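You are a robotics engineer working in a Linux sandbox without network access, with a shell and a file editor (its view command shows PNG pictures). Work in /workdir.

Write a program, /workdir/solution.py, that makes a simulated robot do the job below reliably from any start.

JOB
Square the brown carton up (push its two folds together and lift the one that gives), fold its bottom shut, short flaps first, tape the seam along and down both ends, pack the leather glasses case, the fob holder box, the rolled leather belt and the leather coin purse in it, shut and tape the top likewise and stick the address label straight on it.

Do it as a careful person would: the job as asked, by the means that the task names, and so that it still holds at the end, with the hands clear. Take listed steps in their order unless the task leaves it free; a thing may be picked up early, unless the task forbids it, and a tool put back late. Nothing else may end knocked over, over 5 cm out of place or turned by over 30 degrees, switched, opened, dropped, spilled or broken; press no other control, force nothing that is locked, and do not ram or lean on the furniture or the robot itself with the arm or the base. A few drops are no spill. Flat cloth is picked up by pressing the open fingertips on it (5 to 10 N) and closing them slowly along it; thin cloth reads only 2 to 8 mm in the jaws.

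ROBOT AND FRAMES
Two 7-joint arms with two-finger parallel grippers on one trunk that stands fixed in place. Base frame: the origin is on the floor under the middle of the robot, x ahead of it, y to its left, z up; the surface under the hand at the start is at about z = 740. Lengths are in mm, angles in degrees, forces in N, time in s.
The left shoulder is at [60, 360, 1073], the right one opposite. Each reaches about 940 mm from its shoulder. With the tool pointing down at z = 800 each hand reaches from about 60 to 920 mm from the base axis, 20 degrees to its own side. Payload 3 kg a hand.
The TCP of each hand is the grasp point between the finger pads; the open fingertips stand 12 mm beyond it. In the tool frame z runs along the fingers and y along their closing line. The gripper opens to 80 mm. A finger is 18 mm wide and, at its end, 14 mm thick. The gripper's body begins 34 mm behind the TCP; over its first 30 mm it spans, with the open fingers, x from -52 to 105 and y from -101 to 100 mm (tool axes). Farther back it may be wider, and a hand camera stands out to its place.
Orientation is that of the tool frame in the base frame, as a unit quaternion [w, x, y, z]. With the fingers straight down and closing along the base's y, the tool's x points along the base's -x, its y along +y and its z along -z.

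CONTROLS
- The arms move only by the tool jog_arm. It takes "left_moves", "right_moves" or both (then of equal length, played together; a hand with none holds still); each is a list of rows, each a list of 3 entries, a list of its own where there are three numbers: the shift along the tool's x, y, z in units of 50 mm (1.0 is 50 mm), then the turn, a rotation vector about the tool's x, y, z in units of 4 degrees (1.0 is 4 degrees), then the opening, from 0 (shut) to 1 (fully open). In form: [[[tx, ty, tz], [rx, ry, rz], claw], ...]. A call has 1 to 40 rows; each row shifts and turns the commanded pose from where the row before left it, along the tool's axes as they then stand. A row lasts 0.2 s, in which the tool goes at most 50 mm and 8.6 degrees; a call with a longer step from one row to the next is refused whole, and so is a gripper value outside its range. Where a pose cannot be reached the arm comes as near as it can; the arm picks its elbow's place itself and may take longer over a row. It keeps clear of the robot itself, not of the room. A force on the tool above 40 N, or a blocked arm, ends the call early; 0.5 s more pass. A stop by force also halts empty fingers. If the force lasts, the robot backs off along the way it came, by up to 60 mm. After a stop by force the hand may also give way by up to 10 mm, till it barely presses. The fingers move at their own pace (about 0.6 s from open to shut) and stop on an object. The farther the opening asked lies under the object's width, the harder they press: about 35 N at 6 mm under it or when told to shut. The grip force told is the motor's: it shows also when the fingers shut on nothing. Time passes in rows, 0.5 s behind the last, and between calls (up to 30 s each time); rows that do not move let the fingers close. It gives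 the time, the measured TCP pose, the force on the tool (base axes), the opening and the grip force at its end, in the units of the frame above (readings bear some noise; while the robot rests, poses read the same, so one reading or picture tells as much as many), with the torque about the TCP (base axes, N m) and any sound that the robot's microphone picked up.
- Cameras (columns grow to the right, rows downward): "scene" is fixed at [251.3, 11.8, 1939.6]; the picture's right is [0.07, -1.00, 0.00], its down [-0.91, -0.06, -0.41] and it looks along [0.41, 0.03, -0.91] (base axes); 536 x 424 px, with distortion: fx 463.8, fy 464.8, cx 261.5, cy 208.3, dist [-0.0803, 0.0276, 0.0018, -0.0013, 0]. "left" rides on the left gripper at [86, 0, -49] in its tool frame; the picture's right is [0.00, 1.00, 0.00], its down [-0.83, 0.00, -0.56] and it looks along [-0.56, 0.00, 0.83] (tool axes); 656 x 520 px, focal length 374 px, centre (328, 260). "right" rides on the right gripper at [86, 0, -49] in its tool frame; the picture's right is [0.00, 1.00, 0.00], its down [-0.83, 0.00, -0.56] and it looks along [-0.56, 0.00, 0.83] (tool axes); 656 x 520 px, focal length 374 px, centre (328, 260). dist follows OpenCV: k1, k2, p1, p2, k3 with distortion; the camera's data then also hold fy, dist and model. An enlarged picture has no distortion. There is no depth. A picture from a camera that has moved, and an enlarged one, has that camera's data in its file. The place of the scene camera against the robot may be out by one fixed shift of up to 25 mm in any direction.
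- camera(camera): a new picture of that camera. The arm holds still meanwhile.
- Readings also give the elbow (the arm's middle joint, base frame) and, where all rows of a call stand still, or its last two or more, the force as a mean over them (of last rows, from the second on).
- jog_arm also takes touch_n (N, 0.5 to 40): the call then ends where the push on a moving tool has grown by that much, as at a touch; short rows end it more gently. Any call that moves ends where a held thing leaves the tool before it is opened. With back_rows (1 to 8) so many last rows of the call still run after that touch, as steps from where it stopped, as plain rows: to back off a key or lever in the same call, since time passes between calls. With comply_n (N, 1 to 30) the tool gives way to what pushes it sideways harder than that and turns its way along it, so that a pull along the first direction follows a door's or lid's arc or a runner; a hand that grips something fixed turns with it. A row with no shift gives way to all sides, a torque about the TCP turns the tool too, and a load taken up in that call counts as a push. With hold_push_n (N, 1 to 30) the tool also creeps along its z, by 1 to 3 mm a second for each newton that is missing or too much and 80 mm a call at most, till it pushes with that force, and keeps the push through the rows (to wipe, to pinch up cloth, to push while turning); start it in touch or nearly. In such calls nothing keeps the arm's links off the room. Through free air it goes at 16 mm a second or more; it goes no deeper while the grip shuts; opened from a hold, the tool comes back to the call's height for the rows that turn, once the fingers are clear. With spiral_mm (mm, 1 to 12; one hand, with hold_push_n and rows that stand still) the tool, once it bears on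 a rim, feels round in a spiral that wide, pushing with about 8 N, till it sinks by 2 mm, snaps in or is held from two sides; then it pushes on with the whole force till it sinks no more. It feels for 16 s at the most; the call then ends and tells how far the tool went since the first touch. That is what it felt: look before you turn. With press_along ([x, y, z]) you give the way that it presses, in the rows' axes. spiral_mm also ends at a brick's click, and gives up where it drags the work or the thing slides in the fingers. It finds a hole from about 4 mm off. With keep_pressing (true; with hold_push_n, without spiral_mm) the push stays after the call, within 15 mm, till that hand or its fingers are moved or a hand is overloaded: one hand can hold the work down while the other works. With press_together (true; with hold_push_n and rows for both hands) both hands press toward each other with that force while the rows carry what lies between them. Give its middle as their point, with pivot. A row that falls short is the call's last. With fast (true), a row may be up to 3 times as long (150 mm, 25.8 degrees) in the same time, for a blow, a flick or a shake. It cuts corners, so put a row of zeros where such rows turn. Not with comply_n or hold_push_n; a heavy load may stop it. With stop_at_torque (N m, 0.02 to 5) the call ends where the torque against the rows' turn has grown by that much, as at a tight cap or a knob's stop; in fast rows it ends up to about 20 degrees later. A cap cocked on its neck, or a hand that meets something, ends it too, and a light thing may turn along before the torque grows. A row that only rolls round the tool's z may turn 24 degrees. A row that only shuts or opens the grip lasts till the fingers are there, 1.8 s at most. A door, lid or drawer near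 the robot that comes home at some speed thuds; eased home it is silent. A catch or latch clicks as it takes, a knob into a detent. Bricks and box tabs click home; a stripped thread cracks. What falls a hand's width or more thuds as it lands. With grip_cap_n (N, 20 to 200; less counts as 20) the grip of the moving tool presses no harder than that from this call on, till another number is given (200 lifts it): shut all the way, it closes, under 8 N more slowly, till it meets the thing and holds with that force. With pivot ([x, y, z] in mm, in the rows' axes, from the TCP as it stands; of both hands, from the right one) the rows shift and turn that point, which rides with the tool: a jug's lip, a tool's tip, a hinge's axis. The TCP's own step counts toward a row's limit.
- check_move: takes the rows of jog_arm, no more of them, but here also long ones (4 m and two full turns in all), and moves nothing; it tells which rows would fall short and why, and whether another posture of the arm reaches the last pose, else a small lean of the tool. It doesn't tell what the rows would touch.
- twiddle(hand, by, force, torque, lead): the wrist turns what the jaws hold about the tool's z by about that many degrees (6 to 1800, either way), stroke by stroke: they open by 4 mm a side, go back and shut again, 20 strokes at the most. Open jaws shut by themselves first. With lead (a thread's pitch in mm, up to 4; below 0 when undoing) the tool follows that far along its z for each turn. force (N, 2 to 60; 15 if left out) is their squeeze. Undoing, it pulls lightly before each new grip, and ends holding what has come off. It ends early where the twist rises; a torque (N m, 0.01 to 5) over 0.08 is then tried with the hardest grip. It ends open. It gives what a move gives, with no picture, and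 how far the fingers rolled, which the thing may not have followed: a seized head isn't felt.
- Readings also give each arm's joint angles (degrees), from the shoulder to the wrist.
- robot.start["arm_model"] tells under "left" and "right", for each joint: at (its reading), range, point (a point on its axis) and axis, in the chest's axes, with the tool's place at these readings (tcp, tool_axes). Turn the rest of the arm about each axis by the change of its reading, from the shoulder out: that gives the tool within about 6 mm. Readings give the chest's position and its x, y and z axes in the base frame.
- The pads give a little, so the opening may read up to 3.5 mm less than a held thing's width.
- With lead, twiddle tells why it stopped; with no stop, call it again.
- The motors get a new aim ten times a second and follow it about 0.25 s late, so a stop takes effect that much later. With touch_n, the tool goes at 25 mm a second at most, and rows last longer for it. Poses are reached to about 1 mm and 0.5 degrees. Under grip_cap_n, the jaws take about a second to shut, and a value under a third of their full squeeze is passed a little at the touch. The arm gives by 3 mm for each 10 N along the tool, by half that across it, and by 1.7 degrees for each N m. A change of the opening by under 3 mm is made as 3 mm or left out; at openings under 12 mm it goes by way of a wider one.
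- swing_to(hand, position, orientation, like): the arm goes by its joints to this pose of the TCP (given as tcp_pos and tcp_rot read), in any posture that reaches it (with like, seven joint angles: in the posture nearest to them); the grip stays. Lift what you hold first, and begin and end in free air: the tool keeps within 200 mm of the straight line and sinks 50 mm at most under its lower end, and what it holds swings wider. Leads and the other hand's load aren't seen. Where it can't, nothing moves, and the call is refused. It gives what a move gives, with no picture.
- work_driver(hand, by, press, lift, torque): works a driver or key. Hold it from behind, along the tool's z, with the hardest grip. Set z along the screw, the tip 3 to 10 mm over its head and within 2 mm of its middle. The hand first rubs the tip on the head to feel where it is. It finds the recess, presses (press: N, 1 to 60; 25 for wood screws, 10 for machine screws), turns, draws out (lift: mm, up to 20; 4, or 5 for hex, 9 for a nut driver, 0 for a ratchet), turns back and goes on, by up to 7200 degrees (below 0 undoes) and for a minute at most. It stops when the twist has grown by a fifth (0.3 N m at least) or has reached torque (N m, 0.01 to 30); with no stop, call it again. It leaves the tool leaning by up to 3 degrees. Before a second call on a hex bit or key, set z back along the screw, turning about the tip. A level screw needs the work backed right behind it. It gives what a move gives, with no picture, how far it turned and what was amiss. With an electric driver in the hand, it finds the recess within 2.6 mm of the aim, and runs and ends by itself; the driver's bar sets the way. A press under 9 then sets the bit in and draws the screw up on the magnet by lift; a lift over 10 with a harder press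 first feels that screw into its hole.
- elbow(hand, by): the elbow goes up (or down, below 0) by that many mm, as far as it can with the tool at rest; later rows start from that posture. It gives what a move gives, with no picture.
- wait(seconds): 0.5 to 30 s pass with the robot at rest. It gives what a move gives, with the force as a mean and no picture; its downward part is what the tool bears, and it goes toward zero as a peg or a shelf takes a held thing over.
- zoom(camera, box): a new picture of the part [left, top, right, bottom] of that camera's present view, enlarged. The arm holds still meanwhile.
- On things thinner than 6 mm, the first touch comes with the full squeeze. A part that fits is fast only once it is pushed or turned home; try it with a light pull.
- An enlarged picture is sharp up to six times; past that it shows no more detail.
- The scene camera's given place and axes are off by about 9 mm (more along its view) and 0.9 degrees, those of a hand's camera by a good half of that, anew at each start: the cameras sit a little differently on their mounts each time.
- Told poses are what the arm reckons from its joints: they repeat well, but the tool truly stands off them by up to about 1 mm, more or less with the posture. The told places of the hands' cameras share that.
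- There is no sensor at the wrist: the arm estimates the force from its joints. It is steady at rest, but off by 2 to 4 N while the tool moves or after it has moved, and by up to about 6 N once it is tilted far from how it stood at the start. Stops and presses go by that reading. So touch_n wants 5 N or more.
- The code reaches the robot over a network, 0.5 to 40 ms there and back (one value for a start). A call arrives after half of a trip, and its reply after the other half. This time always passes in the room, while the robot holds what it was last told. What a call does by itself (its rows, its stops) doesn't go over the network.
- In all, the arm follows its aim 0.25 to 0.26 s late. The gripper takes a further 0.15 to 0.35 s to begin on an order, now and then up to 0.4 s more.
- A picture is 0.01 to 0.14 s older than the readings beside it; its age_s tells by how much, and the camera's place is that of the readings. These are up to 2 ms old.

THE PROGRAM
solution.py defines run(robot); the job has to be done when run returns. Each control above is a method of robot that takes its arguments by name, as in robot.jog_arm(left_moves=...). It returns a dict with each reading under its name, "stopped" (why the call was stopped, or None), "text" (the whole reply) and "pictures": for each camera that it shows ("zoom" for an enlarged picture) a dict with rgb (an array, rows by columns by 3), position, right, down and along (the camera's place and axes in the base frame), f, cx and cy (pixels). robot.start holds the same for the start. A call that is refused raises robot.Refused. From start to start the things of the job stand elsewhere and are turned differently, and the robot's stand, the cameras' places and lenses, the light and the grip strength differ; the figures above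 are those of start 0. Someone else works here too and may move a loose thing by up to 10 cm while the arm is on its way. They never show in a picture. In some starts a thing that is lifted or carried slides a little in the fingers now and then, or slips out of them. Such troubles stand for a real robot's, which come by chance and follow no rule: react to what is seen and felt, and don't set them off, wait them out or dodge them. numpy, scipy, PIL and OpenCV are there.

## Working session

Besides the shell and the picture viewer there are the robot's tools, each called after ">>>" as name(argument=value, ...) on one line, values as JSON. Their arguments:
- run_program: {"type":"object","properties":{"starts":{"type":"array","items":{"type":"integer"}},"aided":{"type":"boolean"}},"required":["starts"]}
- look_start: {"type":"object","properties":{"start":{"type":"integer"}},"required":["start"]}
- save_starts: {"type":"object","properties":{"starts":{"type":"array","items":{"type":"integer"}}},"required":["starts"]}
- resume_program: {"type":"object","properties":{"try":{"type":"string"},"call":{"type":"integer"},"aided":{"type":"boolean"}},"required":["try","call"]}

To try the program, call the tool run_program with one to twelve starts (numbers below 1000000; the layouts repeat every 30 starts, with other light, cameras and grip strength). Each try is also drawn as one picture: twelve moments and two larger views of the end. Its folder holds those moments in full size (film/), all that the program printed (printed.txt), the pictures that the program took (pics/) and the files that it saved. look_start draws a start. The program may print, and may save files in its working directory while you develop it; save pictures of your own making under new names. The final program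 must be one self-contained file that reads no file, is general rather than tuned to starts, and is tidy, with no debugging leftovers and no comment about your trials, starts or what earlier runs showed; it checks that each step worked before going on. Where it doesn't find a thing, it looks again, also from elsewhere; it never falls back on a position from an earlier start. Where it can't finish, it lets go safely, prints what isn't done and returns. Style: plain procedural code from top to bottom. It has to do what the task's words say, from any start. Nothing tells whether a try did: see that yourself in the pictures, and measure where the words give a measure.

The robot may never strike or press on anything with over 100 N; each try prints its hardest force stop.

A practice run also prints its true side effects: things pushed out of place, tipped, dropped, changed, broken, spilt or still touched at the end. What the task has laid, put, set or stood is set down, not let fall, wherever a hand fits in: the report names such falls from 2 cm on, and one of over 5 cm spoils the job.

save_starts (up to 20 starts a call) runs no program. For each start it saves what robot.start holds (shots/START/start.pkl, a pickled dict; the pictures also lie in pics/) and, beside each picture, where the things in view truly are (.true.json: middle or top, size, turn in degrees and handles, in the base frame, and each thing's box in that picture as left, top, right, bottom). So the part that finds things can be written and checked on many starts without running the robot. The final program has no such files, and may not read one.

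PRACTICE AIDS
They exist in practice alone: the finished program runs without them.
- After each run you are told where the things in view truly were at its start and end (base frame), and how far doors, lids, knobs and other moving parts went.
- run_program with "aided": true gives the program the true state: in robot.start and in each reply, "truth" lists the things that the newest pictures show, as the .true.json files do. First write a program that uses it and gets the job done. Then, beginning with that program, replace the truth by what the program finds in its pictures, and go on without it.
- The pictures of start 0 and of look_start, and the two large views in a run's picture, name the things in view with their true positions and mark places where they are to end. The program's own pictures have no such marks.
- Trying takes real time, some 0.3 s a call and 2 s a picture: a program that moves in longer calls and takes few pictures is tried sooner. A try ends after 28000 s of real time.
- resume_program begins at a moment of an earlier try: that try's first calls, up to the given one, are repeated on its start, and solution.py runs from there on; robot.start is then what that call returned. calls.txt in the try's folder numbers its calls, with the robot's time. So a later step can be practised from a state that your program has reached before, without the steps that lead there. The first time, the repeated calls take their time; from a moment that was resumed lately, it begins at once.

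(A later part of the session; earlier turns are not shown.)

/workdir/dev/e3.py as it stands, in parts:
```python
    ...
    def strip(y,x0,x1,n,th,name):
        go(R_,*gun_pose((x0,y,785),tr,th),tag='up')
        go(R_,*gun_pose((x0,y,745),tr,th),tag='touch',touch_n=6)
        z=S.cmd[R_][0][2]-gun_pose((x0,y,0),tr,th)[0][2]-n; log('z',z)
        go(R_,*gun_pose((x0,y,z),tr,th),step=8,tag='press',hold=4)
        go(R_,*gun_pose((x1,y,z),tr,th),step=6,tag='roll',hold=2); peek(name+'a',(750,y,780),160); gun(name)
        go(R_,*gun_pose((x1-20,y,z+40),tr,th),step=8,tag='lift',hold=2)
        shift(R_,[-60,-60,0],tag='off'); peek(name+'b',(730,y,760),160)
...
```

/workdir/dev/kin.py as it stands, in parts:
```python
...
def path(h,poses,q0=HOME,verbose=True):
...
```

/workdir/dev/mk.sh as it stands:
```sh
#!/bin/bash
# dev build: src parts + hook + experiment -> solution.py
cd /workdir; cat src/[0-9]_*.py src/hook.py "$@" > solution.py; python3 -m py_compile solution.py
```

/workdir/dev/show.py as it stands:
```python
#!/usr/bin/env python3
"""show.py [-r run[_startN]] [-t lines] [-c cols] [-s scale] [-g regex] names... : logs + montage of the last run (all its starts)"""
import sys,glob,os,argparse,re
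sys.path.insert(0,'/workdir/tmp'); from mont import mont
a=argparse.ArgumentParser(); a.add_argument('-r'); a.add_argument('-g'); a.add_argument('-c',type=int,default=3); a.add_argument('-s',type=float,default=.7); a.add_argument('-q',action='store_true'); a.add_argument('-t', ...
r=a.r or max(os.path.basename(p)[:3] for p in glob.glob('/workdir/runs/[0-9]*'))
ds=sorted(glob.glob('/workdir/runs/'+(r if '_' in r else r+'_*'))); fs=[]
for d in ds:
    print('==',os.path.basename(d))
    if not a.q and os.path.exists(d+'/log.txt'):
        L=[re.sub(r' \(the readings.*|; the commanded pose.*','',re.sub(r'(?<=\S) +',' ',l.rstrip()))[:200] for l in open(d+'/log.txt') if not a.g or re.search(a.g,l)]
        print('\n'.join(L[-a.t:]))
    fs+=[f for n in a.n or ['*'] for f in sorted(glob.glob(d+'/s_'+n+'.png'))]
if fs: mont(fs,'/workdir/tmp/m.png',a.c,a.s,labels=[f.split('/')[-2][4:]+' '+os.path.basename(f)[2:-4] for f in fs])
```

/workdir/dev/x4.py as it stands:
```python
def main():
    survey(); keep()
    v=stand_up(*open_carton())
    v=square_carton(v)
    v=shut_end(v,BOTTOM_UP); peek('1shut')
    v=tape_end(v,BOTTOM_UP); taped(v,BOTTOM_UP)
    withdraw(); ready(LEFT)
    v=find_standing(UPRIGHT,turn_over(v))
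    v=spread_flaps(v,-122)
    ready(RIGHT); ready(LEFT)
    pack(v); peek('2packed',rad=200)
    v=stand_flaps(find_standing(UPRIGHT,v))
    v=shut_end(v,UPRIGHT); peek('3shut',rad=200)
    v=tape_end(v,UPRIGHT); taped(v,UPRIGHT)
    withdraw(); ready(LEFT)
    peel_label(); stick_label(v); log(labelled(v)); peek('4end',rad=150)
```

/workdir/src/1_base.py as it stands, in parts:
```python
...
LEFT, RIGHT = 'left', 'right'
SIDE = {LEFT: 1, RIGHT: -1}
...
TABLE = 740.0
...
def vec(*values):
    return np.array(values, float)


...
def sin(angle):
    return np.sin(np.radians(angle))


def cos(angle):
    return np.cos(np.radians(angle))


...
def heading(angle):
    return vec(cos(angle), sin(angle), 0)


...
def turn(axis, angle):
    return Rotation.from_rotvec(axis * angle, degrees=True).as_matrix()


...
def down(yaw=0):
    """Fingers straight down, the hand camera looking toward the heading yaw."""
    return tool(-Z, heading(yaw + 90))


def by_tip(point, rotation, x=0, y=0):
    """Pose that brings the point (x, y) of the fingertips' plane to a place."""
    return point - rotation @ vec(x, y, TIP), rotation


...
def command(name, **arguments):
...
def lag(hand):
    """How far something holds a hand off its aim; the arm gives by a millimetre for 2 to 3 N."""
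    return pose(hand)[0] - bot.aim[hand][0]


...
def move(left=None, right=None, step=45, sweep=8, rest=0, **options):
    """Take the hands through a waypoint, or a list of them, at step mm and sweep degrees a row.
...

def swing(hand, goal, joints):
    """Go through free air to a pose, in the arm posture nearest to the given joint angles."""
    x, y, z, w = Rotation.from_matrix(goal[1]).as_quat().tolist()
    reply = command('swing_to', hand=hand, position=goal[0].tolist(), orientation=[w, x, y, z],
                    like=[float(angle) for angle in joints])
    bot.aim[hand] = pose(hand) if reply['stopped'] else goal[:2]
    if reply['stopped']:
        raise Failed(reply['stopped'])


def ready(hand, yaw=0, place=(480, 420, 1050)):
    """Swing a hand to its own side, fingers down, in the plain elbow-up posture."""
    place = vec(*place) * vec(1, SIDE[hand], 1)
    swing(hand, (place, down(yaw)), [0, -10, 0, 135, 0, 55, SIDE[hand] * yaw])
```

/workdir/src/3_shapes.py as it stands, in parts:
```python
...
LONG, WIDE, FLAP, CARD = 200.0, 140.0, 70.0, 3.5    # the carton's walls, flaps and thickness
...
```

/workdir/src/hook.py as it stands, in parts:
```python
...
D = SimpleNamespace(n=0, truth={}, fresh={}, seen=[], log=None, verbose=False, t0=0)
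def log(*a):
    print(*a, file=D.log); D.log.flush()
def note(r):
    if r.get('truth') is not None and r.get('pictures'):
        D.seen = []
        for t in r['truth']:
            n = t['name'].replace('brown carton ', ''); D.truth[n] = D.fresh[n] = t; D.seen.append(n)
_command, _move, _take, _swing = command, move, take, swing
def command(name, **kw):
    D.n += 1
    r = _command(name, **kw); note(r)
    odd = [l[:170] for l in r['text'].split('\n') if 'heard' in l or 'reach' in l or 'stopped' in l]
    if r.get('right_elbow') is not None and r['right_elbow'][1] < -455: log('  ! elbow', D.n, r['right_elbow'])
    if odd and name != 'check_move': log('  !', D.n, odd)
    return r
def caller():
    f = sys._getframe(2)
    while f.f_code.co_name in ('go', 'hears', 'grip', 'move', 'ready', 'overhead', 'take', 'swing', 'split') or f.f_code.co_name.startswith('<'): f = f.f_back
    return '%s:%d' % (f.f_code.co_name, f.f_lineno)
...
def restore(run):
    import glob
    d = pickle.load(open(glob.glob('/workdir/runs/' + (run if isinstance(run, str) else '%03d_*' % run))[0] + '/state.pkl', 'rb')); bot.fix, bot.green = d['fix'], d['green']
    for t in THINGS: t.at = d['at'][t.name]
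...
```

>>> resume_program(try="091_start1", call=122, aided=true)

```text
start 1: the program ran to its end; ended at 392 s after 48 calls; force stops 0; side effects: none; picture: runs/095_start1/film.png
truly, at the start (base frame, mm): brown carton middle [688.0, 81.0, 742.0], turned -68.0 degrees; leather glasses case middle [832.0, 339.0, 761.0], turned -87.0 degrees; brown carton inside top [649.0, 65.0, 813.0], turned -68.0 degrees; fob holder box middle [738.0, 329.0, 763.0], turned -80.0 degrees; rolled leather belt middle [638.0, 369.0, 760.0], turned 126.0 degrees; leather coin purse middle [651.0, 270.0, 757.0], turned 4.0 degrees; address label middle [783.0, -413.0, 815.0], turned -104.0 degrees; brown carton back bottom flap middle [662.0, -80.0, 751.0], turned to 0.0 degrees (shut 90.0, open 0.0); brown carton right bottom flap middle [676.0, -107.0, 744.0], turned to -0.0 degrees (shut 90.0, open 0.0); brown carton front bottom flap middle [610.0, 50.0, 742.0], turned to 0.0 degrees (shut 90.0, open 0.0); red tape gun middle [732.0, -253.0, 769.0], turned 2.0 degrees; brown carton back wall middle [739.0, -50.0, 751.0], turned to 178.0 degrees (shut 90.0, open 0.0); brown carton left bottom flap middle [603.0, 79.0, 748.0], turned to 0.0 degrees (shut 90.0, open 0.0); order board middle [738.0, 329.0, 743.0], turned -84.0 degrees; brown carton left wall middle [677.0, 109.0, 748.0], turned to 2.0 degrees (shut 90.0, open 0.0); brown carton back top flap middle [817.0, -19.0, 751.0], turned to 0.0 degrees (shut 90.0, open 0.0)
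truly, at the end (base frame, mm): brown carton middle [662.0, 44.0, 859.0], turned 175.0 degrees; leather glasses case middle [832.0, 339.0, 761.0], turned -87.0 degrees; brown carton inside top [656.0, -27.0, 901.0], turned 175.0 degrees; fob holder box middle [738.0, 329.0, 763.0], turned -80.0 degrees; rolled leather belt middle [638.0, 369.0, 760.0], turned 126.0 degrees; leather coin purse middle [651.0, 270.0, 757.0], turned 4.0 degrees; address label middle [783.0, -413.0, 815.0], turned -104.0 degrees; brown carton right bottom flap middle [590.0, -22.0, 903.0], turned to 90.0 degrees (shut 90.0, open 0.0); brown carton right wall middle [554.0, -19.0, 859.0], turned to 89.6 degrees (shut 90.0, open 0.0); brown carton back bottom flap middle [652.0, -63.0, 907.0], turned to 90.3 degrees (shut 90.0, open 0.0); brown carton front bottom flap middle [659.0, 9.0, 907.0], turned to 90.3 degrees (shut 90.0, open 0.0); brown carton back wall middle [650.0, -99.0, 859.0], turned to 90.4 degrees (shut 90.0, open 0.0); brown carton left bottom flap middle [722.0, -32.0, 903.0], turned to 90.0 degrees (shut 90.0, open 0.0); brown carton right top flap middle [554.0, -19.0, 779.0], turned to 0.2 degrees (shut 90.0, open 0.0); red tape gun middle [735.0, -254.0, 769.0], turned 2.0 degrees; brown carton left wall middle [757.0, -36.0, 859.0], turned to 89.6 degrees (shut 90.0, open 0.0)
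truly, parts that move: brown carton back bottom flap turns from 90 (shut) to 0 (open) degrees: 0 at the start, -6.6 to 90.3 on the way, 90.3 at the end; brown carton right bottom flap turns from 90 (shut) to 0 (open) degrees: -0 at the start, -0 to 120.3 on the way, 90 at the end; brown carton front bottom flap turns from 90 (shut) to 0 (open) degrees: 0 at the start, -7.8 to 90.3 on the way, 90.3 at the end; brown carton back wall turns from 90 (shut) to 0 (open) degrees: 178 at the start, 45 to 178 on the way, 90.4 at the end; brown carton left bottom flap turns from 90 (shut) to 0 (open) degrees: 0 at the start, 0 to 121.7 on the way, 90 at the end; brown carton left wall turns from 90 (shut) to 0 (open) degrees: 2 at the start, 2 to 135 on the way, 89.6 at the end; brown carton back top flap turns from 90 (shut) to 0 (open) degrees: 0 at the start, -1.1 to 1.6 on the way, 0.3 at the end; brown carton left top flap turns from 90 (shut) to 0 (open) degrees: 0 at the start, -0.1 to 0 on the way, -0.1 at the end
```

```bash
cd /workdir; python3 dev/show.py -t 48 -s 1
```

```text
== 095_start1
1 withdraw:527 l (601 240 1184) e(-0 0 0) F(0 -1 -0) o80
1 withdraw:527 r (601 -240 1184) e(0 0 -0) F(-2 -1 -0) o80
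4 pick_gun:882 r (586 -276 1005) e(0 0 0) F(-3 -1 0) o56
  see 5 tape gun [ 731.8 -253.1 2.2] q1.8 err [-0.2 -0.1 0.2]
6 pick_gun:882 r (639 -275 887) e(-0 0 0) F(-1 -1 -0) o56
  see 7 tape gun [ 731.3 -253. 2.1] q1.8 err [-0.7 -0. 0.1]
8 pick_gun:882 r (660 -274 841) e(-1 -0 -0) F(-1 -0 1) o56
  see 9 tape gun [ 731.2 -253.2 2. ] q1.8 err [-0.8 -0.2 0. ]
10 pick_gun:889 r (677 -273 806) e(-0 0 1) F(-2 -1 -1) o56
11 pick_gun:890 r (694 -272 770) e(0 0 1) F(-1 -2 2) o56
12 pick_gun:891 r (694 -272 769) e(0 0 0) F(-2 -1 2) o22
14 pick_gun:895 r (694 -273 989) e(-0 -0 0) F(-0 -1 -6) o22
15 lay_tape:936 r (742 -190 1123) e(1 0 1) F(2 0 -4) o22
16 lay_tape:937 l (591 -27 989) e(-0 -0 -1) F(0 -1 0) o80
17 lay_tape:938 l (591 -28 922) e(-0 -2 8) F(-2 0 16) o14
18 lay_tape:939 r (811 -42 1043) e(-0 0 0) F(0 -2 -4) o22
  slip 19 2499
  ! 20 ['heard: rip']
20 lay_tape:943 r (792 -41 1044) e(1 -1 1) F(6 -2 -3) o23
  ! 21 ['heard: rip, rip, rip']
21 lay_tape:947 r (746 -38 1102) e(-0 -0 5) F(1 -1 7) o22
22 lay_tape:949 l (649 30 943) e(-0 -0 -1) F(2 0 -0) o80
23 lay_tape:950 l (649 30 924) e(-0 -0 9) F(-4 -1 21) o80
  ! 24 ['heard: rip, rip, rip, rip, rip']
  ! 25 ['heard: rip']
25 lay_tape:951 r (468 -19 1078) e(-1 -1 2) F(-1 -1 2) o22
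  ! 26 ['heard: rip']
26 lay_tape:952 r (432 -16 1028) e(-2 -0 -0) F(-4 0 -2) o24 [ 31 -12 6 152 136 43 -206]
  ! 27 ['heard: rip']
27 lay_tape:955 r (432 -15 1013) e(-2 0 -0) F(-3 1 -3) o24 [ 22 -10 14 152 137 46 -208]
  ! 28 ['heard: snap']
28 lay_tape:957 r (449 -18 1048) e(-0 -1 1) F(1 0 -3) o22
29 lay_tape:959 r (479 -19 1130) e(-0 -0 -1) F(1 -0 -2) o22
30 lay_tape:960 l (663 230 1044) e(-0 0 -0) F(2 0 0) o80
32 return_gun:902 r (693 -273 794) e(-1 -0 -0) F(-2 -0 -4) o22
  ! 33 ["stopped in row 12 (right hand): the force on the tool changed by as much as was asked
33 return_gun:903 r (694 -273 770) e(0 0 0) F(0 -1 -1) o22
34 return_gun:904 r (694 -273 770) e(0 0 0) F(-2 -2 2) o48
35 return_gun:905 r (644 -274 876) e(1 0 -1) F(-2 -1 -1) o48
36 withdraw:527 l (659 240 1059) e(-1 0 -1) F(2 -1 -0) o80
36 withdraw:527 r (646 -274 1060) e(3 0 -0) F(-1 -1 1) o80
  see 40 standing [656 -29 -5 89 87 90 90 90] q1.7 err [ 0.5 -1. ] yaw 0.5 ang 90 bb=90 fb=90 lb=90 rb=90
  taped 48 True [71 70 68 70 73 70 70 73 70 69 69 67 64 91 85 89]
real s 139 robot s 392 calls 48
```

View /workdir/tmp/m.png

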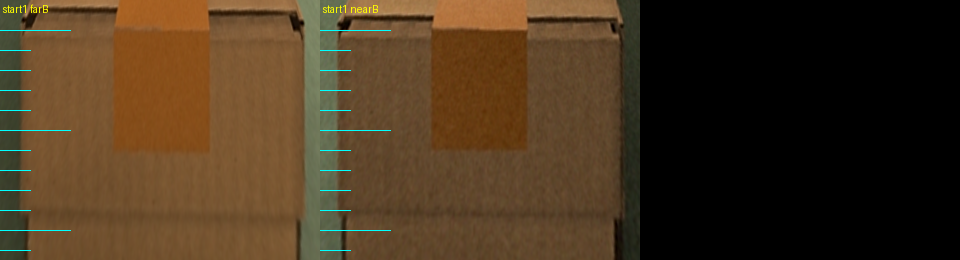

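```bash
cd /workdir; cat > tmp/sub.py <<'E'
def sub(f,a,b,n=1):
    f='/workdir/'+f; s=open(f).read(); assert s.count(a)==n,(f,a,s.count(a)); open(f,'w').write(s.replace(a,b))
E
python3 - <<'E'
import sys; sys.path.insert(0,'tmp'); from sub import sub
sub('src/1_base.py','''def swing(hand, goal, joints):
    """Go through free air to a pose, in the arm posture nearest to the given joint angles."""
    x, y, z, w = Rotation.from_matrix(goal[1]).as_quat().tolist()
    reply = command('swing_to', hand=hand, position=goal[0].tolist(), orientation=[w, x, y, z],
                    like=[float(angle) for angle in joints])
''','''def swing(hand, goal, joints, direct=False):
    """Go through free air to a pose, in the arm posture nearest to the given joint angles."""
    x, y, z, w = Rotation.from_matrix(goal[1]).as_quat().tolist()
    try:
        reply = command('swing_to', hand=hand, position=goal[0].tolist(), orientation=[w, x, y, z],
                        like=[float(angle) for angle in joints])
    except Failed:
        if direct:
            raise
        ready(hand)
        return swing(hand, goal, joints, direct=True)
''')
sub('src/1_base.py',"[0, -10, 0, 135, 0, 55, SIDE[hand] * yaw])","[0, -10, 0, 135, 0, 55, SIDE[hand] * yaw], direct=True)")
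sub('src/hook.py',"""    r = _command(name, **kw); note(r)
""","""    try: r = _command(name, **kw)
    except Failed as e:
        log('  !', D.n, caller(), str(e)[:200]); raise
    note(r)
""")
sub('src/hook.py',"if 'heard' in l or 'reach' in l or 'stopped' in l]","if 'heard' in l or 'reach' in l or 'stopped' in l]\n    odd = [l.replace('the force on the tool changed by as much as was asked', 'touch') for l in odd if l.replace('rip', '').strip('heard: ,') or D.verbose]")
E
dev/mk.sh dev/x4.py
```

```text
(no output)
```

>>> run_program(starts=[0,1,6,9], aided=true)

```text
start 0: the program ran to its end; ended at 76 s after 49 calls; force stops 1, the hardest at 48 N; side effects: carton right is still touched; carton left is still touched; picture: runs/096_start0/film.png
truly, at the start (base frame, mm): leather glasses case middle [831.0, 333.0, 761.0], turned -95.0 degrees; brown carton inside top [676.0, 53.0, 813.0], turned -82.0 degrees; fob holder box middle [736.0, 336.0, 763.0], turned -88.0 degrees; rolled leather belt middle [642.0, 389.0, 760.0], turned 118.0 degrees; leather coin purse middle [642.0, 289.0, 757.0], turned -4.0 degrees; address label middle [746.0, -430.0, 815.0], turned -55.0 degrees; brown carton back bottom flap middle [653.0, -91.0, 751.0], turned to 0.0 degrees (shut 90.0, open 0.0); brown carton back wall middle [736.0, -80.0, 751.0], turned to 178.0 degrees (shut 90.0, open 0.0); red tape gun middle [732.0, -251.0, 769.0], turned 1.0 degrees; brown carton front bottom flap middle [634.0, 47.0, 742.0], turned to 0.0 degrees (shut 90.0, open 0.0); brown carton left bottom flap middle [634.0, 78.0, 748.0], turned to 0.0 degrees (shut 90.0, open 0.0); brown carton back top flap middle [819.0, -68.0, 751.0], turned to 0.0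 degrees (shut 90.0, open 0.0); brown carton left wall middle [713.0, 89.0, 748.0], turned to 2.0 degrees (shut 90.0, open 0.0)
truly, at the end (base frame, mm): leather glasses case middle [831.0, 333.0, 761.0], turned -95.0 degrees; brown carton inside top [575.0, 35.0, 846.0], turned -88.0 degrees; fob holder box middle [736.0, 336.0, 763.0], turned -88.0 degrees; rolled leather belt middle [642.0, 389.0, 760.0], turned 118.0 degrees; leather coin purse middle [642.0, 289.0, 757.0], turned -4.0 degrees; address label middle [746.0, -430.0, 815.0], turned -55.0 degrees; brown carton left wall middle [617.0, 40.0, 774.0], turned to 2.0 degrees (shut 90.0, open 0.0); brown carton right wall middle [624.0, -147.0, 848.0], turned to 2.0 degrees (shut 90.0, open 0.0); brown carton right bottom flap middle [544.0, -149.0, 848.0], turned to -0.0 degrees (shut 90.0, open 0.0); brown carton left bottom flap middle [537.0, 37.0, 774.0], turned to 0.0 degrees (shut 90.0, open 0.0); brown carton back wall middle [623.0, -116.0, 842.0], turned to 178.0 degrees (shut 90.0, open 0.0); brown carton left top flap middle [697.0, 43.0, 774.0], turned to 0.0 degrees (shut 90.0, open 0.0); brown carton right top flap middle [704.0, -143.0, 848.0], turned to -0.0 degrees (shut 90.0, open 0.0); brown carton back bottom flap middle [539.0, -119.0, 842.0], turned to 0.0 degrees (shut 90.0, open 0.0); brown carton front bottom flap middle [534.0, 6.0, 780.0], turned to 0.0 degrees (shut 90.0, open 0.0); brown carton front top flap middle [702.0, 13.0, 780.0], turned to 0.0 degrees (shut 90.0, open 0.0)
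truly, parts that move: brown carton back bottom flap turns from 90 (shut) to 0 (open) degrees: 0 at the start, 0 to 0 on the way, 0 at the end; brown carton back wall turns from 90 (shut) to 0 (open) degrees: 178 at the start, 178 to 178 on the way, 178 at the end; brown carton front bottom flap turns from 90 (shut) to 0 (open) degrees: 0 at the start, 0 to 0 on the way, 0 at the end; brown carton left bottom flap turns from 90 (shut) to 0 (open) degrees: 0 at the start, 0 to 0 on the way, 0 at the end; brown carton back top flap turns from 90 (shut) to 0 (open) degrees: 0 at the start, 0 to 0 on the way, 0 at the end; brown carton left wall turns from 90 (shut) to 0 (open) degrees: 2 at the start, 2 to 2 on the way, 2 at the end; brown carton left top flap turns from 90 (shut) to 0 (open) degrees: 0 at the start, 0 to 0 on the way, 0 at the end; brown carton front top flap turns from 90 (shut) to 0 (open) degrees: 0 at the start, 0 to 0 on the way, 0 at the end

start 1: the program ran to its end; ended at 511 s after 222 calls; force stops 0; side effects: none; picture: runs/096_start1/film.png
truly, at the start (base frame, mm): brown carton middle [688.0, 81.0, 742.0], turned -68.0 degrees; leather glasses case middle [832.0, 339.0, 761.0], turned -87.0 degrees; brown carton inside top [649.0, 65.0, 813.0], turned -68.0 degrees; fob holder box middle [738.0, 329.0, 763.0], turned -80.0 degrees; rolled leather belt middle [638.0, 369.0, 760.0], turned 126.0 degrees; leather coin purse middle [651.0, 270.0, 757.0], turned 4.0 degrees; address label middle [783.0, -413.0, 815.0], turned -104.0 degrees; brown carton back bottom flap middle [662.0, -80.0, 751.0], turned to 0.0 degrees (shut 90.0, open 0.0); brown carton right bottom flap middle [676.0, -107.0, 744.0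], turned to -0.0 degrees (shut 90.0, open 0.0); brown carton front bottom flap middle [610.0, 50.0, 742.0], turned to 0.0 degrees (shut 90.0, open 0.0); red tape gun middle [732.0, -253.0, 769.0], turned 2.0 degrees; brown carton back wall middle [739.0, -50.0, 751.0], turned to 178.0 degrees (shut 90.0, open 0.0); brown carton left bottom flap middle [603.0, 79.0, 748.0], turned to 0.0 degrees (shut 90.0, open 0.0); order board middle [738.0, 329.0, 743.0], turned -84.0 degrees; brown carton left wall middle [677.0, 109.0, 748.0], turned to 2.0 degrees (shut 90.0, open 0.0); brown carton back top flap middle [817.0, -19.0, 751.0], turned to 0.0 degrees (shut 90.0, open 0.0)
truly, at the end (base frame, mm): brown carton middle [648.0, 36.0, 790.0], turned 0.0 degrees; leather glasses case middle [645.0, -38.0, 762.0], turned -180.0 degrees; brown carton inside top [648.0, -36.0, 748.0], turned 0.0 degrees; rolled leather belt middle [638.0, 369.0, 760.0], turned 126.0 degrees; address label middle [783.0, -413.0, 815.0], turned -104.0 degrees; brown carton front top flap middle [648.0, 66.0, 857.0], turned to -57.4 degrees (shut 90.0, open 0.0); brown carton right top flap middle [754.0, -36.0, 870.0], turned to -1.5 degrees (shut 90.0, open 0.0); brown carton left top flap middle [549.0, -36.0, 870.0], turned to 0.0 degrees (shut 90.0, open 0.0); brown carton front bottom flap middle [648.0, 0.0, 742.0], turned to 90.2 degrees (shut 90.0, open 0.0); brown carton right wall middle [753.0, -36.0, 790.0], turned to 87.3 degrees (shut 90.0, open 0.0); brown carton left wall middle [549.0, -36.0, 790.0], turned to 87.3 degrees (shut 90.0, open 0.0); brown carton left bottom flap middle [585.0, -34.0, 746.0], turned to 89.9 degrees (shut 90.0, open 0.0); brown carton right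 bottom flap middle [717.0, -38.0, 746.0], turned to 89.9 degrees (shut 90.0, open 0.0); brown carton back top flap middle [654.0, -138.0, 857.0], turned to -57.1 degrees (shut 90.0, open 0.0); order board middle [738.0, 329.0, 743.0], turned -84.0 degrees; brown carton back wall middle [654.0, -108.0, 790.0], turned to 92.7 degrees (shut 90.0, open 0.0)
truly, parts that move: brown carton back bottom flap turns from 90 (shut) to 0 (open) degrees: 0 at the start, -6.2 to 90.4 on the way, 90.2 at the end; brown carton right bottom flap turns from 90 (shut) to 0 (open) degrees: -0 at the start, -0 to 115.9 on the way, 89.9 at the end; brown carton front bottom flap turns from 90 (shut) to 0 (open) degrees: 0 at the start, -3.9 to 90.3 on the way, 90.2 at the end; brown carton back wall turns from 90 (shut) to 0 (open) degrees: 178 at the start, 45 to 178 on the way, 92.7 at the end; brown carton left bottom flap turns from 90 (shut) to 0 (open) degrees: 0 at the start, 0 to 117.1 on the way, 89.9 at the end; brown carton left wall turns from 90 (shut) to 0 (open) degrees: 2 at the start, 2 to 135 on the way, 87.3 at the end; brown carton back top flap turns from 90 (shut) to 0 (open) degrees: 0 at the start, -114 to 1.7 on the way, -57.1 at the end; brown carton left top flap turns from 90 (shut) to 0 (open) degrees: 0 at the start, 0 to 0 on the way, 0 at the end

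start 6: the program ran to its end; ended at 492 s after 222 calls; force stops 0; side effects: none; picture: runs/096_start6/film.png
truly, at the start (base frame, mm): brown carton middle [710.0, 84.0, 742.0], turned -113.0 degrees; leather glasses case middle [835.0, 342.0, 761.0], turned -94.0 degrees; brown carton inside top [671.0, 100.0, 813.0], turned -113.0 degrees; fob holder box middle [740.0, 345.0, 763.0], turned -87.0 degrees; rolled leather belt middle [646.0, 397.0, 760.0], turned 119.0 degrees; leather coin purse middle [647.0, 297.0, 757.0], turned -3.0 degrees; address label middle [788.0, -418.0, 815.0], turned -120.0 degrees; brown carton right bottom flap middle [570.0, -42.0, 744.0], turned to -0.0 degrees (shut 90.0, open 0.0); brown carton back bottom flap middle [578.0, -13.0, 751.0], turned to 0.0 degrees (shut 90.0, open 0.0); brown carton back wall middle [656.0, -45.0, 751.0], turned to 178.0 degrees (shut 90.0, open 0.0); order board middle [740.0, 345.0, 743.0], turned -91.0 degrees; brown carton left bottom flap middle [648.0, 142.0, 748.0], turned to 0.0 degrees (shut 90.0, open 0.0); brown carton back top flap middle [733.0, -78.0, 751.0], turned to 0.0 degrees (shut 90.0, open 0.0); brown carton front bottom flap middle [632.0, 116.0, 742.0], turned to 0.0 degrees (shut 90.0, open 0.0); brown carton left wall middle [721.0, 111.0, 748.0], turned to 2.0 degrees (shut 90.0, open 0.0); red tape gun middle [728.0, -249.0, 769.0], turned -1.0 degrees
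truly, at the end (base frame, mm): brown carton middle [649.0, 38.0, 790.0], turned 0.0 degrees; leather glasses case middle [643.0, -35.0, 762.0], turned -180.0 degrees; brown carton inside top [649.0, -34.0, 748.0], turned 0.0 degrees; rolled leather belt middle [646.0, 397.0, 760.0], turned 119.0 degrees; address label middle [788.0, -418.0, 815.0], turned -120.0 degrees; brown carton front top flap middle [649.0, 68.0, 857.0], turned to -57.1 degrees (shut 90.0, open 0.0); brown carton right top flap middle [752.0, -34.0, 870.0], turned to -1.5 degrees (shut 90.0, open 0.0); brown carton left top flap middle [547.0, -34.0, 870.0], turned to 0.0 degrees (shut 90.0, open 0.0); brown carton front bottom flap middle [649.0, 2.0, 742.0], turned to 90.2 degrees (shut 90.0, open 0.0); brown carton right wall middle [751.0, -34.0, 790.0], turned to 89.8 degrees (shut 90.0, open 0.0); brown carton left wall middle [547.0, -34.0, 790.0], turned to 89.8 degrees (shut 90.0, open 0.0); brown carton right bottom flap middle [715.0, -34.0, 746.0], turned to 89.9 degrees (shut 90.0, open 0.0); brown carton left bottom flap middle [583.0, -34.0, 746.0], turned to 89.9 degrees (shut 90.0, open 0.0); brown carton back top flap middle [649.0, -135.0, 858.0], turned to -56.5 degrees (shut 90.0, open 0.0); order board middle [740.0, 345.0, 743.0], turned -91.0 degrees; brown carton back wall middle [649.0, -106.0, 790.0], turned to 90.2 degrees (shut 90.0, open 0.0)
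truly, parts that move: brown carton right bottom flap turns from 90 (shut) to 0 (open) degrees: -0 at the start, -0 to 116.7 on the way, 89.9 at the end; brown carton back bottom flap turns from 90 (shut) to 0 (open) degrees: 0 at the start, -6.6 to 90.3 on the way, 90.2 at the end; brown carton back wall turns from 90 (shut) to 0 (open) degrees: 178 at the start, 45 to 178 on the way, 90.2 at the end; brown carton left bottom flap turns from 90 (shut) to 0 (open) degrees: 0 at the start, 0 to 116.3 on the way, 89.9 at the end; brown carton back top flap turns from 90 (shut) to 0 (open) degrees: 0 at the start, -113.2 to 1.9 on the way, -56.5 at the end; brown carton front bottom flap turns from 90 (shut) to 0 (open) degrees: 0 at the start, -5.2 to 90.3 on the way, 90.2 at the end; brown carton left wall turns from 90 (shut) to 0 (open) degrees: 2 at the start, 2 to 135 on the way, 89.8 at the end; brown carton left top flap turns from 90 (shut) to 0 (open) degrees: 0 at the start, 0 to 0 on the way, 0 at the end

start 9: the program ran to its end; ended at 498 s after 222 calls; force stops 0; side effects: none; picture: runs/096_start9/film.png
truly, at the start (base frame, mm): brown carton middle [715.0, 66.0, 742.0], turned -105.0 degrees; leather glasses case middle [836.0, 332.0, 761.0], turned -88.0 degrees; brown carton inside top [674.0, 77.0, 813.0], turned -105.0 degrees; fob holder box middle [742.0, 323.0, 763.0], turned -81.0 degrees; rolled leather belt middle [642.0, 364.0, 760.0], turned 125.0 degrees; leather coin purse middle [655.0, 265.0, 757.0], turned 3.0 degrees; address label middle [791.0, -431.0, 815.0], turned -99.0 degrees; brown carton right bottom flap middle [593.0, -77.0, 744.0], turned to -0.0 degrees (shut 90.0, open 0.0); brown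 carton back bottom flap middle [597.0, -47.0, 751.0], turned to 0.0 degrees (shut 90.0, open 0.0); brown carton right wall middle [670.0, -98.0, 744.0], turned to 2.0 degrees (shut 90.0, open 0.0); brown carton back wall middle [678.0, -69.0, 751.0], turned to 178.0 degrees (shut 90.0, open 0.0); brown carton right top flap middle [747.0, -119.0, 744.0], turned to -0.0 degrees (shut 90.0, open 0.0); red tape gun middle [739.0, -262.0, 769.0], turned 3.0 degrees; brown carton back top flap middle [759.0, -91.0, 751.0], turned to 0.0 degrees (shut 90.0, open 0.0); brown carton front bottom flap middle [634.0, 88.0, 742.0], turned to 0.0 degrees (shut 90.0, open 0.0); brown carton left bottom flap middle [645.0, 116.0, 748.0], turned to 0.0 degrees (shut 90.0, open 0.0)
truly, at the end (base frame, mm): brown carton middle [648.0, 38.0, 790.0], turned 0.0 degrees; leather glasses case middle [643.0, -35.0, 762.0], turned 180.0 degrees; brown carton inside top [648.0, -34.0, 748.0], turned 0.0 degrees; fob holder box middle [742.0, 323.0, 763.0], turned -81.0 degrees; rolled leather belt middle [642.0, 364.0, 760.0], turned 125.0 degrees; leather coin purse middle [655.0, 265.0, 757.0], turned 3.0 degrees; address label middle [791.0, -431.0, 815.0], turned -99.0 degrees; brown carton front top flap middle [648.0, 68.0, 857.0], turned to -57.3 degrees (shut 90.0, open 0.0); brown carton right top flap middle [754.0, -34.0, 870.0], turned to -1.5 degrees (shut 90.0, open 0.0); brown carton left top flap middle [549.0, -34.0, 870.0], turned to -0.0 degrees (shut 90.0, open 0.0); brown carton front bottom flap middle [648.0, 2.0, 742.0], turned to 90.2 degrees (shut 90.0, open 0.0); brown carton right wall middle [753.0, -35.0, 790.0], turned to 87.2 degrees (shut 90.0, open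 0.0); brown carton left wall middle [549.0, -34.0, 790.0], turned to 87.2 degrees (shut 90.0, open 0.0); brown carton left bottom flap middle [585.0, -32.0, 746.0], turned to 89.9 degrees (shut 90.0, open 0.0); brown carton right bottom flap middle [717.0, -36.0, 746.0], turned to 89.9 degrees (shut 90.0, open 0.0); brown carton back top flap middle [654.0, -136.0, 858.0], turned to -56.7 degrees (shut 90.0, open 0.0)
truly, parts that move: brown carton right bottom flap turns from 90 (shut) to 0 (open) degrees: -0 at the start, -0 to 119.2 on the way, 89.9 at the end; brown carton back bottom flap turns from 90 (shut) to 0 (open) degrees: 0 at the start, -6.7 to 90.3 on the way, 90.2 at the end; brown carton right wall turns from 90 (shut) to 0 (open) degrees: 2 at the start, 2 to 135 on the way, 87.2 at the end; brown carton back wall turns from 90 (shut) to 0 (open) degrees: 178 at the start, 45 to 178 on the way, 92.8 at the end; brown carton right top flap turns from 90 (shut) to 0 (open) degrees: -0 at the start, -1.5 to 0.2 on the way, -1.5 at the end; brown carton back top flap turns from 90 (shut) to 0 (open) degrees: 0 at the start, -113.5 to 1.6 on the way, -56.7 at the end; brown carton front bottom flap turns from 90 (shut) to 0 (open) degrees: 0 at the start, -6.1 to 90.3 on the way, 90.2 at the end; brown carton left bottom flap turns from 90 (shut) to 0 (open) degrees: 0 at the start, 0 to 117.8 on the way, 89.9 at the end
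```

```bash
cd /workdir; python3 dev/show.py -t 14 -s 0.5 -c 4
```

```text
== 096_start0
  see 28 tape gun [ 732.1 -249.6 1.6] q1.6 err [0.1 1.4 0.6]
  see 33 lying [717.2 59. 7.7 2.9] q1.8 err [ 0.2 0. -0.3 0.9]
36 slide_flat:600 l (707 140 760) e(1 -0 6) F(-2 3 12) o0
36 slide_flat:600 r (732 -45 765) e(0 0 6) F(-4 -1 8) o0
37 slide_flat:601 l (615 179 760) e(3 -1 6) F(2 -0 11) o0
37 slide_flat:601 r (615 -8 765) e(3 -0 6) F(4 -1 10) o0
  see 43 lying [615.9 96.6 1.1 2.8] q1.6 err [-101.1 37.6 -6.9 0.8]
47 push_folds:626 l (603 207 755) e(1 8 -0) F(-1 16 2) o0
47 push_folds:626 r (609 -152 772) e(1 -7 -1) F(1 -15 0) o0
  ! 48 ['stopped in row 27 (left hand): the force on the tool passed its limit at 48 N
  FAIL push_folds:628 [ 21 39 3 115 11 24 -75] [ 8 20 6 124 10 34 -86] [607.3 112.7 754.4] [ 614. -220.1 875.2] F [0.7 3.7 1.5] [-2. -3.4 0. ]
FAILED stopped in row 27 (left hand): the force on the tool passed its limit at 48 N
  ## 49 fail bw=178
real s 70 robot s 76 calls 49
== 096_start1
  see 192 standing [651 -36 0 93 3 1 0 0] q1.6 err [ 0.7 -1. ] yaw 0.0 ang 87 bb=90 fb=90
196 spread_flaps:1055 l (631 81 833) e(0 2 3) F(0 2 6) o0
196 spread_flaps:1055 r (671 -153 834) e(0 -2 3) F(-4 -2 7) o0
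  see 202 standing [650 -36 0 93 -58 1 -58 0] q1.6 err [0.6 0. ] yaw -0.1 ang 87 bb=90 bt=-57 fb=90 ft=-57
  see 206 glasses case [831.9 338.3 -87.4] q1.7 err [-0.1 -0.7 -0.4]
  see 208 glasses case [832.5 337.4 -87. ] q1.8 err [ 0.5 -1.6 -0. ]
  see 210 glasses case [831.8 337.5 -87.1] q1.7 err [-0.2 -1.5 -0.1]
217 lower_item:1155 l (644 -38 811) e(1 -2 6) F(-1 -1 10) o52
218 lower_item:1156 l (644 -38 814) e(1 -2 9) F(-0 -0 1) o61
  ! 221 ['left hand out of reach, approached as far as the arm can: row 12 (row 12: joint 7 at its end (1 is at the shoulder); short by 11.0 mm and 5.0 degrees)']
  FAIL pick_item:1115 [ -42 82 98 101 -81 96 -209] [652.7 143.7 975.7] F [ 0.5 -0.4 -1. ]
FAILED a pose was out of reach
  ## 222 fail @648,36,790 y0.0 t90 btf=-57 fbf=90 ftf=-57 lbf=89 lw=87 rbf=89 rw=87
real s 506 robot s 511 calls 222
== 096_start6
  see 192 standing [647 -34 0 90 2 1 2 0] q1.6 err [-1.1 0.1] yaw -0.1 ang 90 bb=90 fb=90
196 spread_flaps:1055 l (628 83 833) e(0 2 3) F(-0 1 6) o0
196 spread_flaps:1055 r (668 -152 834) e(1 -3 4) F(-2 -3 7) o0
  see 202 standing [647 -33 0 90 -59 1 -58 0] q1.6 err [-0.3 1.3] yaw -0.1 ang 90 bb=90 bt=-56 fb=90 ft=-57
  see 206 glasses case [832.9 342.5 85.5] q1.7 err [-2.1 0.5 -0.5]
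  see 208 glasses case [833.7 341.7 85.4] q1.8 err [-1.3 -0.3 -0.6]
  see 210 glasses case [834.2 341.6 85.5] q1.7 err [-0.8 -0.4 -0.5]
217 lower_item:1155 l (641 -34 811) e(1 -1 6) F(-0 0 12) o52
218 lower_item:1156 l (641 -36 814) e(1 -2 9) F(-1 1 3) o60
  ! 221 ['left hand out of reach, approached as far as the arm can: row 12 (row 12: joint 7 at its end (1 is at the shoulder); short by 12.0 mm and 6.0 degrees)']
  FAIL pick_item:1115 [ -43 82 98 102 -80 96 -209] [651.7 152.2 976.5] F [-0.4 0.2 1.3]
FAILED a pose was out of reach
  ## 222 fail @649,38,790 y0.0 t90 btf=-56 fbf=90 ftf=-57 lbf=89 lw=89 rbf=89 rw=89
real s 476 robot s 492 calls 222
== 096_start9
  see 192 standing [651 -34 0 93 2 1 2 0] q1.6 err [0.7 0.6] yaw 0.2 ang 87 fb=90 lb=89
196 spread_flaps:1055 l (631 83 833) e(1 2 3) F(-2 3 6) o0
196 spread_flaps:1055 r (672 -152 834) e(0 -2 4) F(-1 -2 8) o0
  see 202 standing [650 -33 0 93 -58 1 -58 0] q1.6 err [1. 1.2] yaw -0.3 ang 87 bb=90 bt=-56 fb=90 ft=-57
  see 206 glasses case [836.4 333.1 -88. ] q1.7 err [0.4 1.1 0. ]
  see 208 glasses case [837. 332.4 -87.7] q1.8 err [1. 0.4 0.3]
  see 210 glasses case [836.9 333. -87.7] q1.7 err [0.9 1. 0.3]
217 lower_item:1155 l (644 -35 811) e(1 -1 6) F(-2 -2 12) o52
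218 lower_item:1156 l (644 -35 814) e(1 -2 9) F(-1 -2 3) o61
  ! 221 ['left hand out of reach, approached as far as the arm can: row 12 (row 12: joint 7 at its end (1 is at the shoulder); short by 11.0 mm and 5.0 degrees)']
  FAIL pick_item:1115 [ -41 86 100 100 -84 99 -209] [654.6 143.5 975.8] F [ 0.2 -1.5 0.1]
FAILED a pose was out of reach
  ## 222 fail @648,38,790 y0.0 t90 btf=-56 fbf=90 ftf=-57 lbf=89 lw=87 rbf=89 rw=87
real s 483 robot s 498 calls 222
```

```bash
cd /workdir; cat > dev/x3.py <<'E'
def main():
    restore('096_start0')
    x,y,yaw=615.9,96.6,1.1
    ahead, left = heading(yaw), heading(yaw + 90)
    def fingers(angle, press, h, hl, lift=0):
        fixed = vec(x, y, TABLE + lift) - 12 * ahead + (LONG / 2) * left
        giving = fixed - (LONG + WIDE * cos(angle)) * left + (h - 4.9 + WIDE * sin(angle)) * Z
        return {LEFT: (*by_tip(fixed - press * left + (hl + 18 * sin(8)) * Z, turn(ahead, -8) @ down(yaw - 90), x=-9), 0),
                RIGHT: (*by_tip(giving + press * left, turn(ahead, 8) @ down(yaw + 90), x=-9), 0)}
    def ang():
        command('camera',camera='scene'); return 180-D.truth['back wall']['now']
    for h,hl,p in (7,1,8),(7,1,12),(8.4,1,8),(8.4,2,8),(5.5,1,12),(10,1,10),(11,1,10),(12,1,10),(8.4,0,10),(8.4,3,10):
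        move(**fingers(2,-10,h,hl,40)); move(**fingers(2,-10,h,hl,14),step=10); move(**fingers(2,-10,h,hl),step=2)
        o=[]
        for a in 2,4,8:
            move(**fingers(a,p,h,hl),step=3); o.append('%.1f/%.0f'%(ang(),(lag(LEFT)-lag(RIGHT))@left))
        move(**fingers(2,2,h,hl),step=3); move(**fingers(2,-10,h,hl),step=3); move(**fingers(2,-10,h,hl,40))
        r=ang()
        if r>2.3:
            P={hd:(*by_tip(vec(x,y,TABLE+t)+ac*left,down(-SIDE[hd]*90)),0) for hd,ac,t in ((LEFT,60,60),(RIGHT,-215,60))}
            move(**P); move(**{k:(v[0]-36*Z,v[1],0) for k,v in P.items()},step=10); move(**{k:(v[0]-55*Z,v[1],0) for k,v in P.items()},step=2,rest=3); move(**P)
        log('RES',h,hl,p,*o,'rest %.1f'%r,'then %.1f'%ang(),D.truth['back wall']['centre'])
E
dev/mk.sh dev/x3.py
```

```text
(no output)
```

>>> resume_program(try="096_start0", call=43, aided=true)

```text
start 0: the program ran to its end; ended at 142 s after 90 calls; force stops 1, the hardest at 40 N; side effects: none; picture: runs/097_start0/film.png
truly, at the start (base frame, mm): leather glasses case middle [831.0, 333.0, 761.0], turned -95.0 degrees; brown carton inside top [676.0, 53.0, 813.0], turned -82.0 degrees; fob holder box middle [736.0, 336.0, 763.0], turned -88.0 degrees; rolled leather belt middle [642.0, 389.0, 760.0], turned 118.0 degrees; leather coin purse middle [642.0, 289.0, 757.0], turned -4.0 degrees; address label middle [746.0, -430.0, 815.0], turned -55.0 degrees; brown carton back bottom flap middle [653.0, -91.0, 751.0], turned to 0.0 degrees (shut 90.0, open 0.0); brown carton back wall middle [736.0, -80.0, 751.0], turned to 178.0 degrees (shut 90.0, open 0.0); red tape gun middle [732.0, -251.0, 769.0], turned 1.0 degrees; brown carton front bottom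 flap middle [634.0, 47.0, 742.0], turned to 0.0 degrees (shut 90.0, open 0.0); brown carton left bottom flap middle [634.0, 78.0, 748.0], turned to 0.0 degrees (shut 90.0, open 0.0); brown carton back top flap middle [819.0, -68.0, 751.0], turned to 0.0 degrees (shut 90.0, open 0.0); brown carton left wall middle [713.0, 89.0, 748.0], turned to 2.0 degrees (shut 90.0, open 0.0)
truly, at the end (base frame, mm): leather glasses case middle [831.0, 333.0, 761.0], turned -95.0 degrees; brown carton inside top [574.0, 97.0, 813.0], turned -89.0 degrees; fob holder box middle [736.0, 336.0, 763.0], turned -88.0 degrees; rolled leather belt middle [642.0, 389.0, 760.0], turned 118.0 degrees; leather coin purse middle [642.0, 289.0, 757.0], turned -4.0 degrees; address label middle [746.0, -430.0, 815.0], turned -55.0 degrees; brown carton right wall middle [619.0, -73.0, 744.0], turned to 2.0 degrees (shut 90.0, open 0.0); brown carton left wall middle [616.0, 128.0, 748.0], turned to 2.0 degrees (shut 90.0, open 0.0); brown carton left bottom flap middle [536.0, 126.0, 748.0], turned to 0.0 degrees (shut 90.0, open 0.0); brown carton right bottom flap middle [539.0, -74.0, 744.0], turned to -0.0 degrees (shut 90.0, open 0.0); brown carton back wall middle [619.0, -42.0, 751.0], turned to 178.0 degrees (shut 90.0, open 0.0); brown carton right top flap middle [699.0, -71.0, 744.0], turned to -0.0 degrees (shut 90.0, open 0.0); brown carton left top flap middle [696.0, 129.0, 748.0], turned to 0.0 degrees (shut 90.0, open 0.0); brown carton back bottom flap middle [535.0, -44.0, 751.0], turned to 0.0 degrees (shut 90.0, open 0.0); brown carton front bottom flap middle [532.0, 96.0, 742.0], turned to 0.0 degrees (shut 90.0, open 0.0); brown carton back top flap middle [702.0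, -41.0, 751.0], turned to 0.0 degrees (shut 90.0, open 0.0)
truly, parts that move: brown carton back bottom flap turns from 90 (shut) to 0 (open) degrees: 0 at the start, 0 to 0 on the way, 0 at the end; brown carton back wall turns from 90 (shut) to 0 (open) degrees: 178 at the start, 171.9 to 178 on the way, 178 at the end; brown carton front bottom flap turns from 90 (shut) to 0 (open) degrees: 0 at the start, 0 to 0 on the way, 0 at the end; brown carton left bottom flap turns from 90 (shut) to 0 (open) degrees: 0 at the start, 0 to 0 on the way, 0 at the end; brown carton back top flap turns from 90 (shut) to 0 (open) degrees: 0 at the start, 0 to 0 on the way, 0 at the end; brown carton left wall turns from 90 (shut) to 0 (open) degrees: 2 at the start, 2 to 8.1 on the way, 2 at the end; brown carton left top flap turns from 90 (shut) to 0 (open) degrees: 0 at the start, 0 to 0 on the way, 0 at the end; brown carton front top flap turns from 90 (shut) to 0 (open) degrees: 0 at the start, 0 to 0 on the way, 0 at the end
```

```bash
cd /workdir; python3 dev/show.py -g 'RES|FAIL|!'
```

```text
== 097_start0
RES 7 1 8 2.0/15 3.3/15 7.1/15 rest 2.0 then 2.0 [619.0, -44.0, 751.0]
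RES 7 1 12 2.0/23 2.0/23 2.0/23 rest 2.0 then 2.0 [618.0, -44.0, 751.0]
RES 8.4 1 8 2.0/15 3.6/15 7.5/15 rest 2.0 then 2.0 [618.0, -44.0, 751.0]
RES 8.4 2 8 2.0/15 3.5/15 7.2/15 rest 2.0 then 2.0 [618.0, -44.0, 751.0]
RES 5.5 1 12 2.0/23 2.0/23 2.0/24 rest 2.0 then 2.0 [617.0, -44.0, 751.0]
RES 10 1 10 2.0/19 3.7/19 8.1/19 rest 2.0 then 2.0 [619.0, -44.0, 751.0]
  ! 88 ['stopped in row 6 (left hand): the force on the tool passed its limit at 40 N
  FAIL main:1444 [ 9 35 5 123 12 20 -86] [ 14 37 6 118 10 23 -82] [603. 211.9 753.8] [ 610.6 -155.5 760.8] F [0.4 1.5 2.1] [-0.8 0.4 0. ]
FAILED stopped in row 6 (left hand): the force on the tool passed its limit at 40 N
```

```bash
cd /workdir; python3 dev/show.py -r 091_start6 -t 22; grep -n 'push_folds' runs/096_start6/log.txt runs/096_start1/log.txt runs/096_start9/log.txt runs/088_start6/log.txt | cut -c1-130 | head -20
```

```text
== 091_start6
106 stand_up:663 r (688 -0 965) e(0 -0 6) F(3 -1 9) o3
107 stand_up:664 r (688 -0 965) e(0 -0 6) F(3 0 1) o32
  see 113 standing [643 -6 -90 37 1 0 0 1] q1.7 err [-0.6 -1.2] yaw 0.1 ang 37
  see 129 standing [644 0 39 98 1 1 0 0] q1.5 err [-2.1 -0.4] yaw -0.6 ang 98
  see 141 standing [649 -35 0 91 2 0 0 0] q1.5 err [-0.8 -0.7] yaw 0.3 ang 91
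145 fold_short_flaps:775 l (534 -17 905) e(1 1 5) F(0 2 9) o80
145 fold_short_flaps:775 r (765 -69 904) e(-0 -0 3) F(3 -1 10) o80
148 fold_short_flaps:779 l (648 -6 907) e(-1 -0 4) F(0 -2 9) o80
151 fold_long_flaps:816 r (694 -68 975) e(2 -1 6) F(5 -1 7) o0
153 fold_long_flaps:819 r (693 -41 923) e(2 -2 5) F(3 -4 7) o0
158 fold_long_flaps:824 l (649 -29 923) e(0 2 5) F(-0 5 10) o0
  see 165 standing [656 -32 -3 88 40 88 45 86] q1.7 err [-1. -2.1] yaw -0.1 ang 88 bb=39 fb=45 lb=88 rb=88
  ## 166 1shut @663,42,859 y177.0 t90 bbf=39 bw=92 fbf=45 lbf=88 rbf=88
  see 171 tape gun [ 744.9 -305.1 12.8] q1.8 err [-0.1 -1.1 0.8]
172 pick_gun:874 r (658 -344 887) e(-0 -0 0) F(3 -2 -1) o56 [ -7 20 10 132 19 4 -209]
  see 173 tape gun [ 744.8 -305. 12. ] q1.8 err [-0.2 -1. -0. ]
  see 175 tape gun [ 744.9 -305. 12. ] q1.8 err [-0.1 -1. -0. ]
  ! 177 ["stopped in row 7 (right hand): the force on the tool changed by as much as was asked
177 pick_gun:882 r (708 -331 778) e(0 0 0) F(0 1 1) o56
FAILED the tape gun was missed
  ## 178 fail @663,42,859 y177.0 t90 bbf=39 bw=92 lbf=88
real s 358 robot s 386 calls 178
runs/096_start6/log.txt:9:47 push_folds:626 l (606 215 755) e(1 8 0) F(-0 16 2) o0 
runs/096_start6/log.txt:10:47 push_folds:626 r (600 -145 772) e(1 -9 -1) F(4 -17 0) o0 
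runs/096_start6/log.txt:11:48 push_folds:628 l (604 94 758) e(1 3 2) F(1 7 2) o0 
runs/096_start6/log.txt:12:48 push_folds:628 r (599 -161 893) e(1 -2 1) F(1 -7 3) o0 
runs/096_start1/log.txt:9:47 push_folds:626 l (604 184 755) e(1 7 -0) F(-1 16 2) o0 
runs/096_start1/log.txt:10:47 push_folds:626 r (618 -175 772) e(1 -8 -1) F(-2 -16 -0) o0 
runs/096_start1/log.txt:11:48 push_folds:628 l (609 62 758) e(2 2 3) F(0 7 2) o0 
runs/096_start1/log.txt:12:48 push_folds:628 r (618 -192 894) e(1 -3 1) F(0 -5 1) o0 
runs/096_start9/log.txt:9:47 push_folds:626 l (600 187 754) e(-0 7 -1) F(-0 14 1) o0 
runs/096_start9/log.txt:10:47 push_folds:626 r (603 -171 772) e(1 -7 -1) F(0 -14 -1) o0 
runs/096_start9/log.txt:11:48 push_folds:628 l (602 67 758) e(1 3 2) F(0 5 3) o0 
runs/096_start9/log.txt:12:48 push_folds:628 r (603 -189 893) e(0 -3 1) F(0 -6 2) o0 
```

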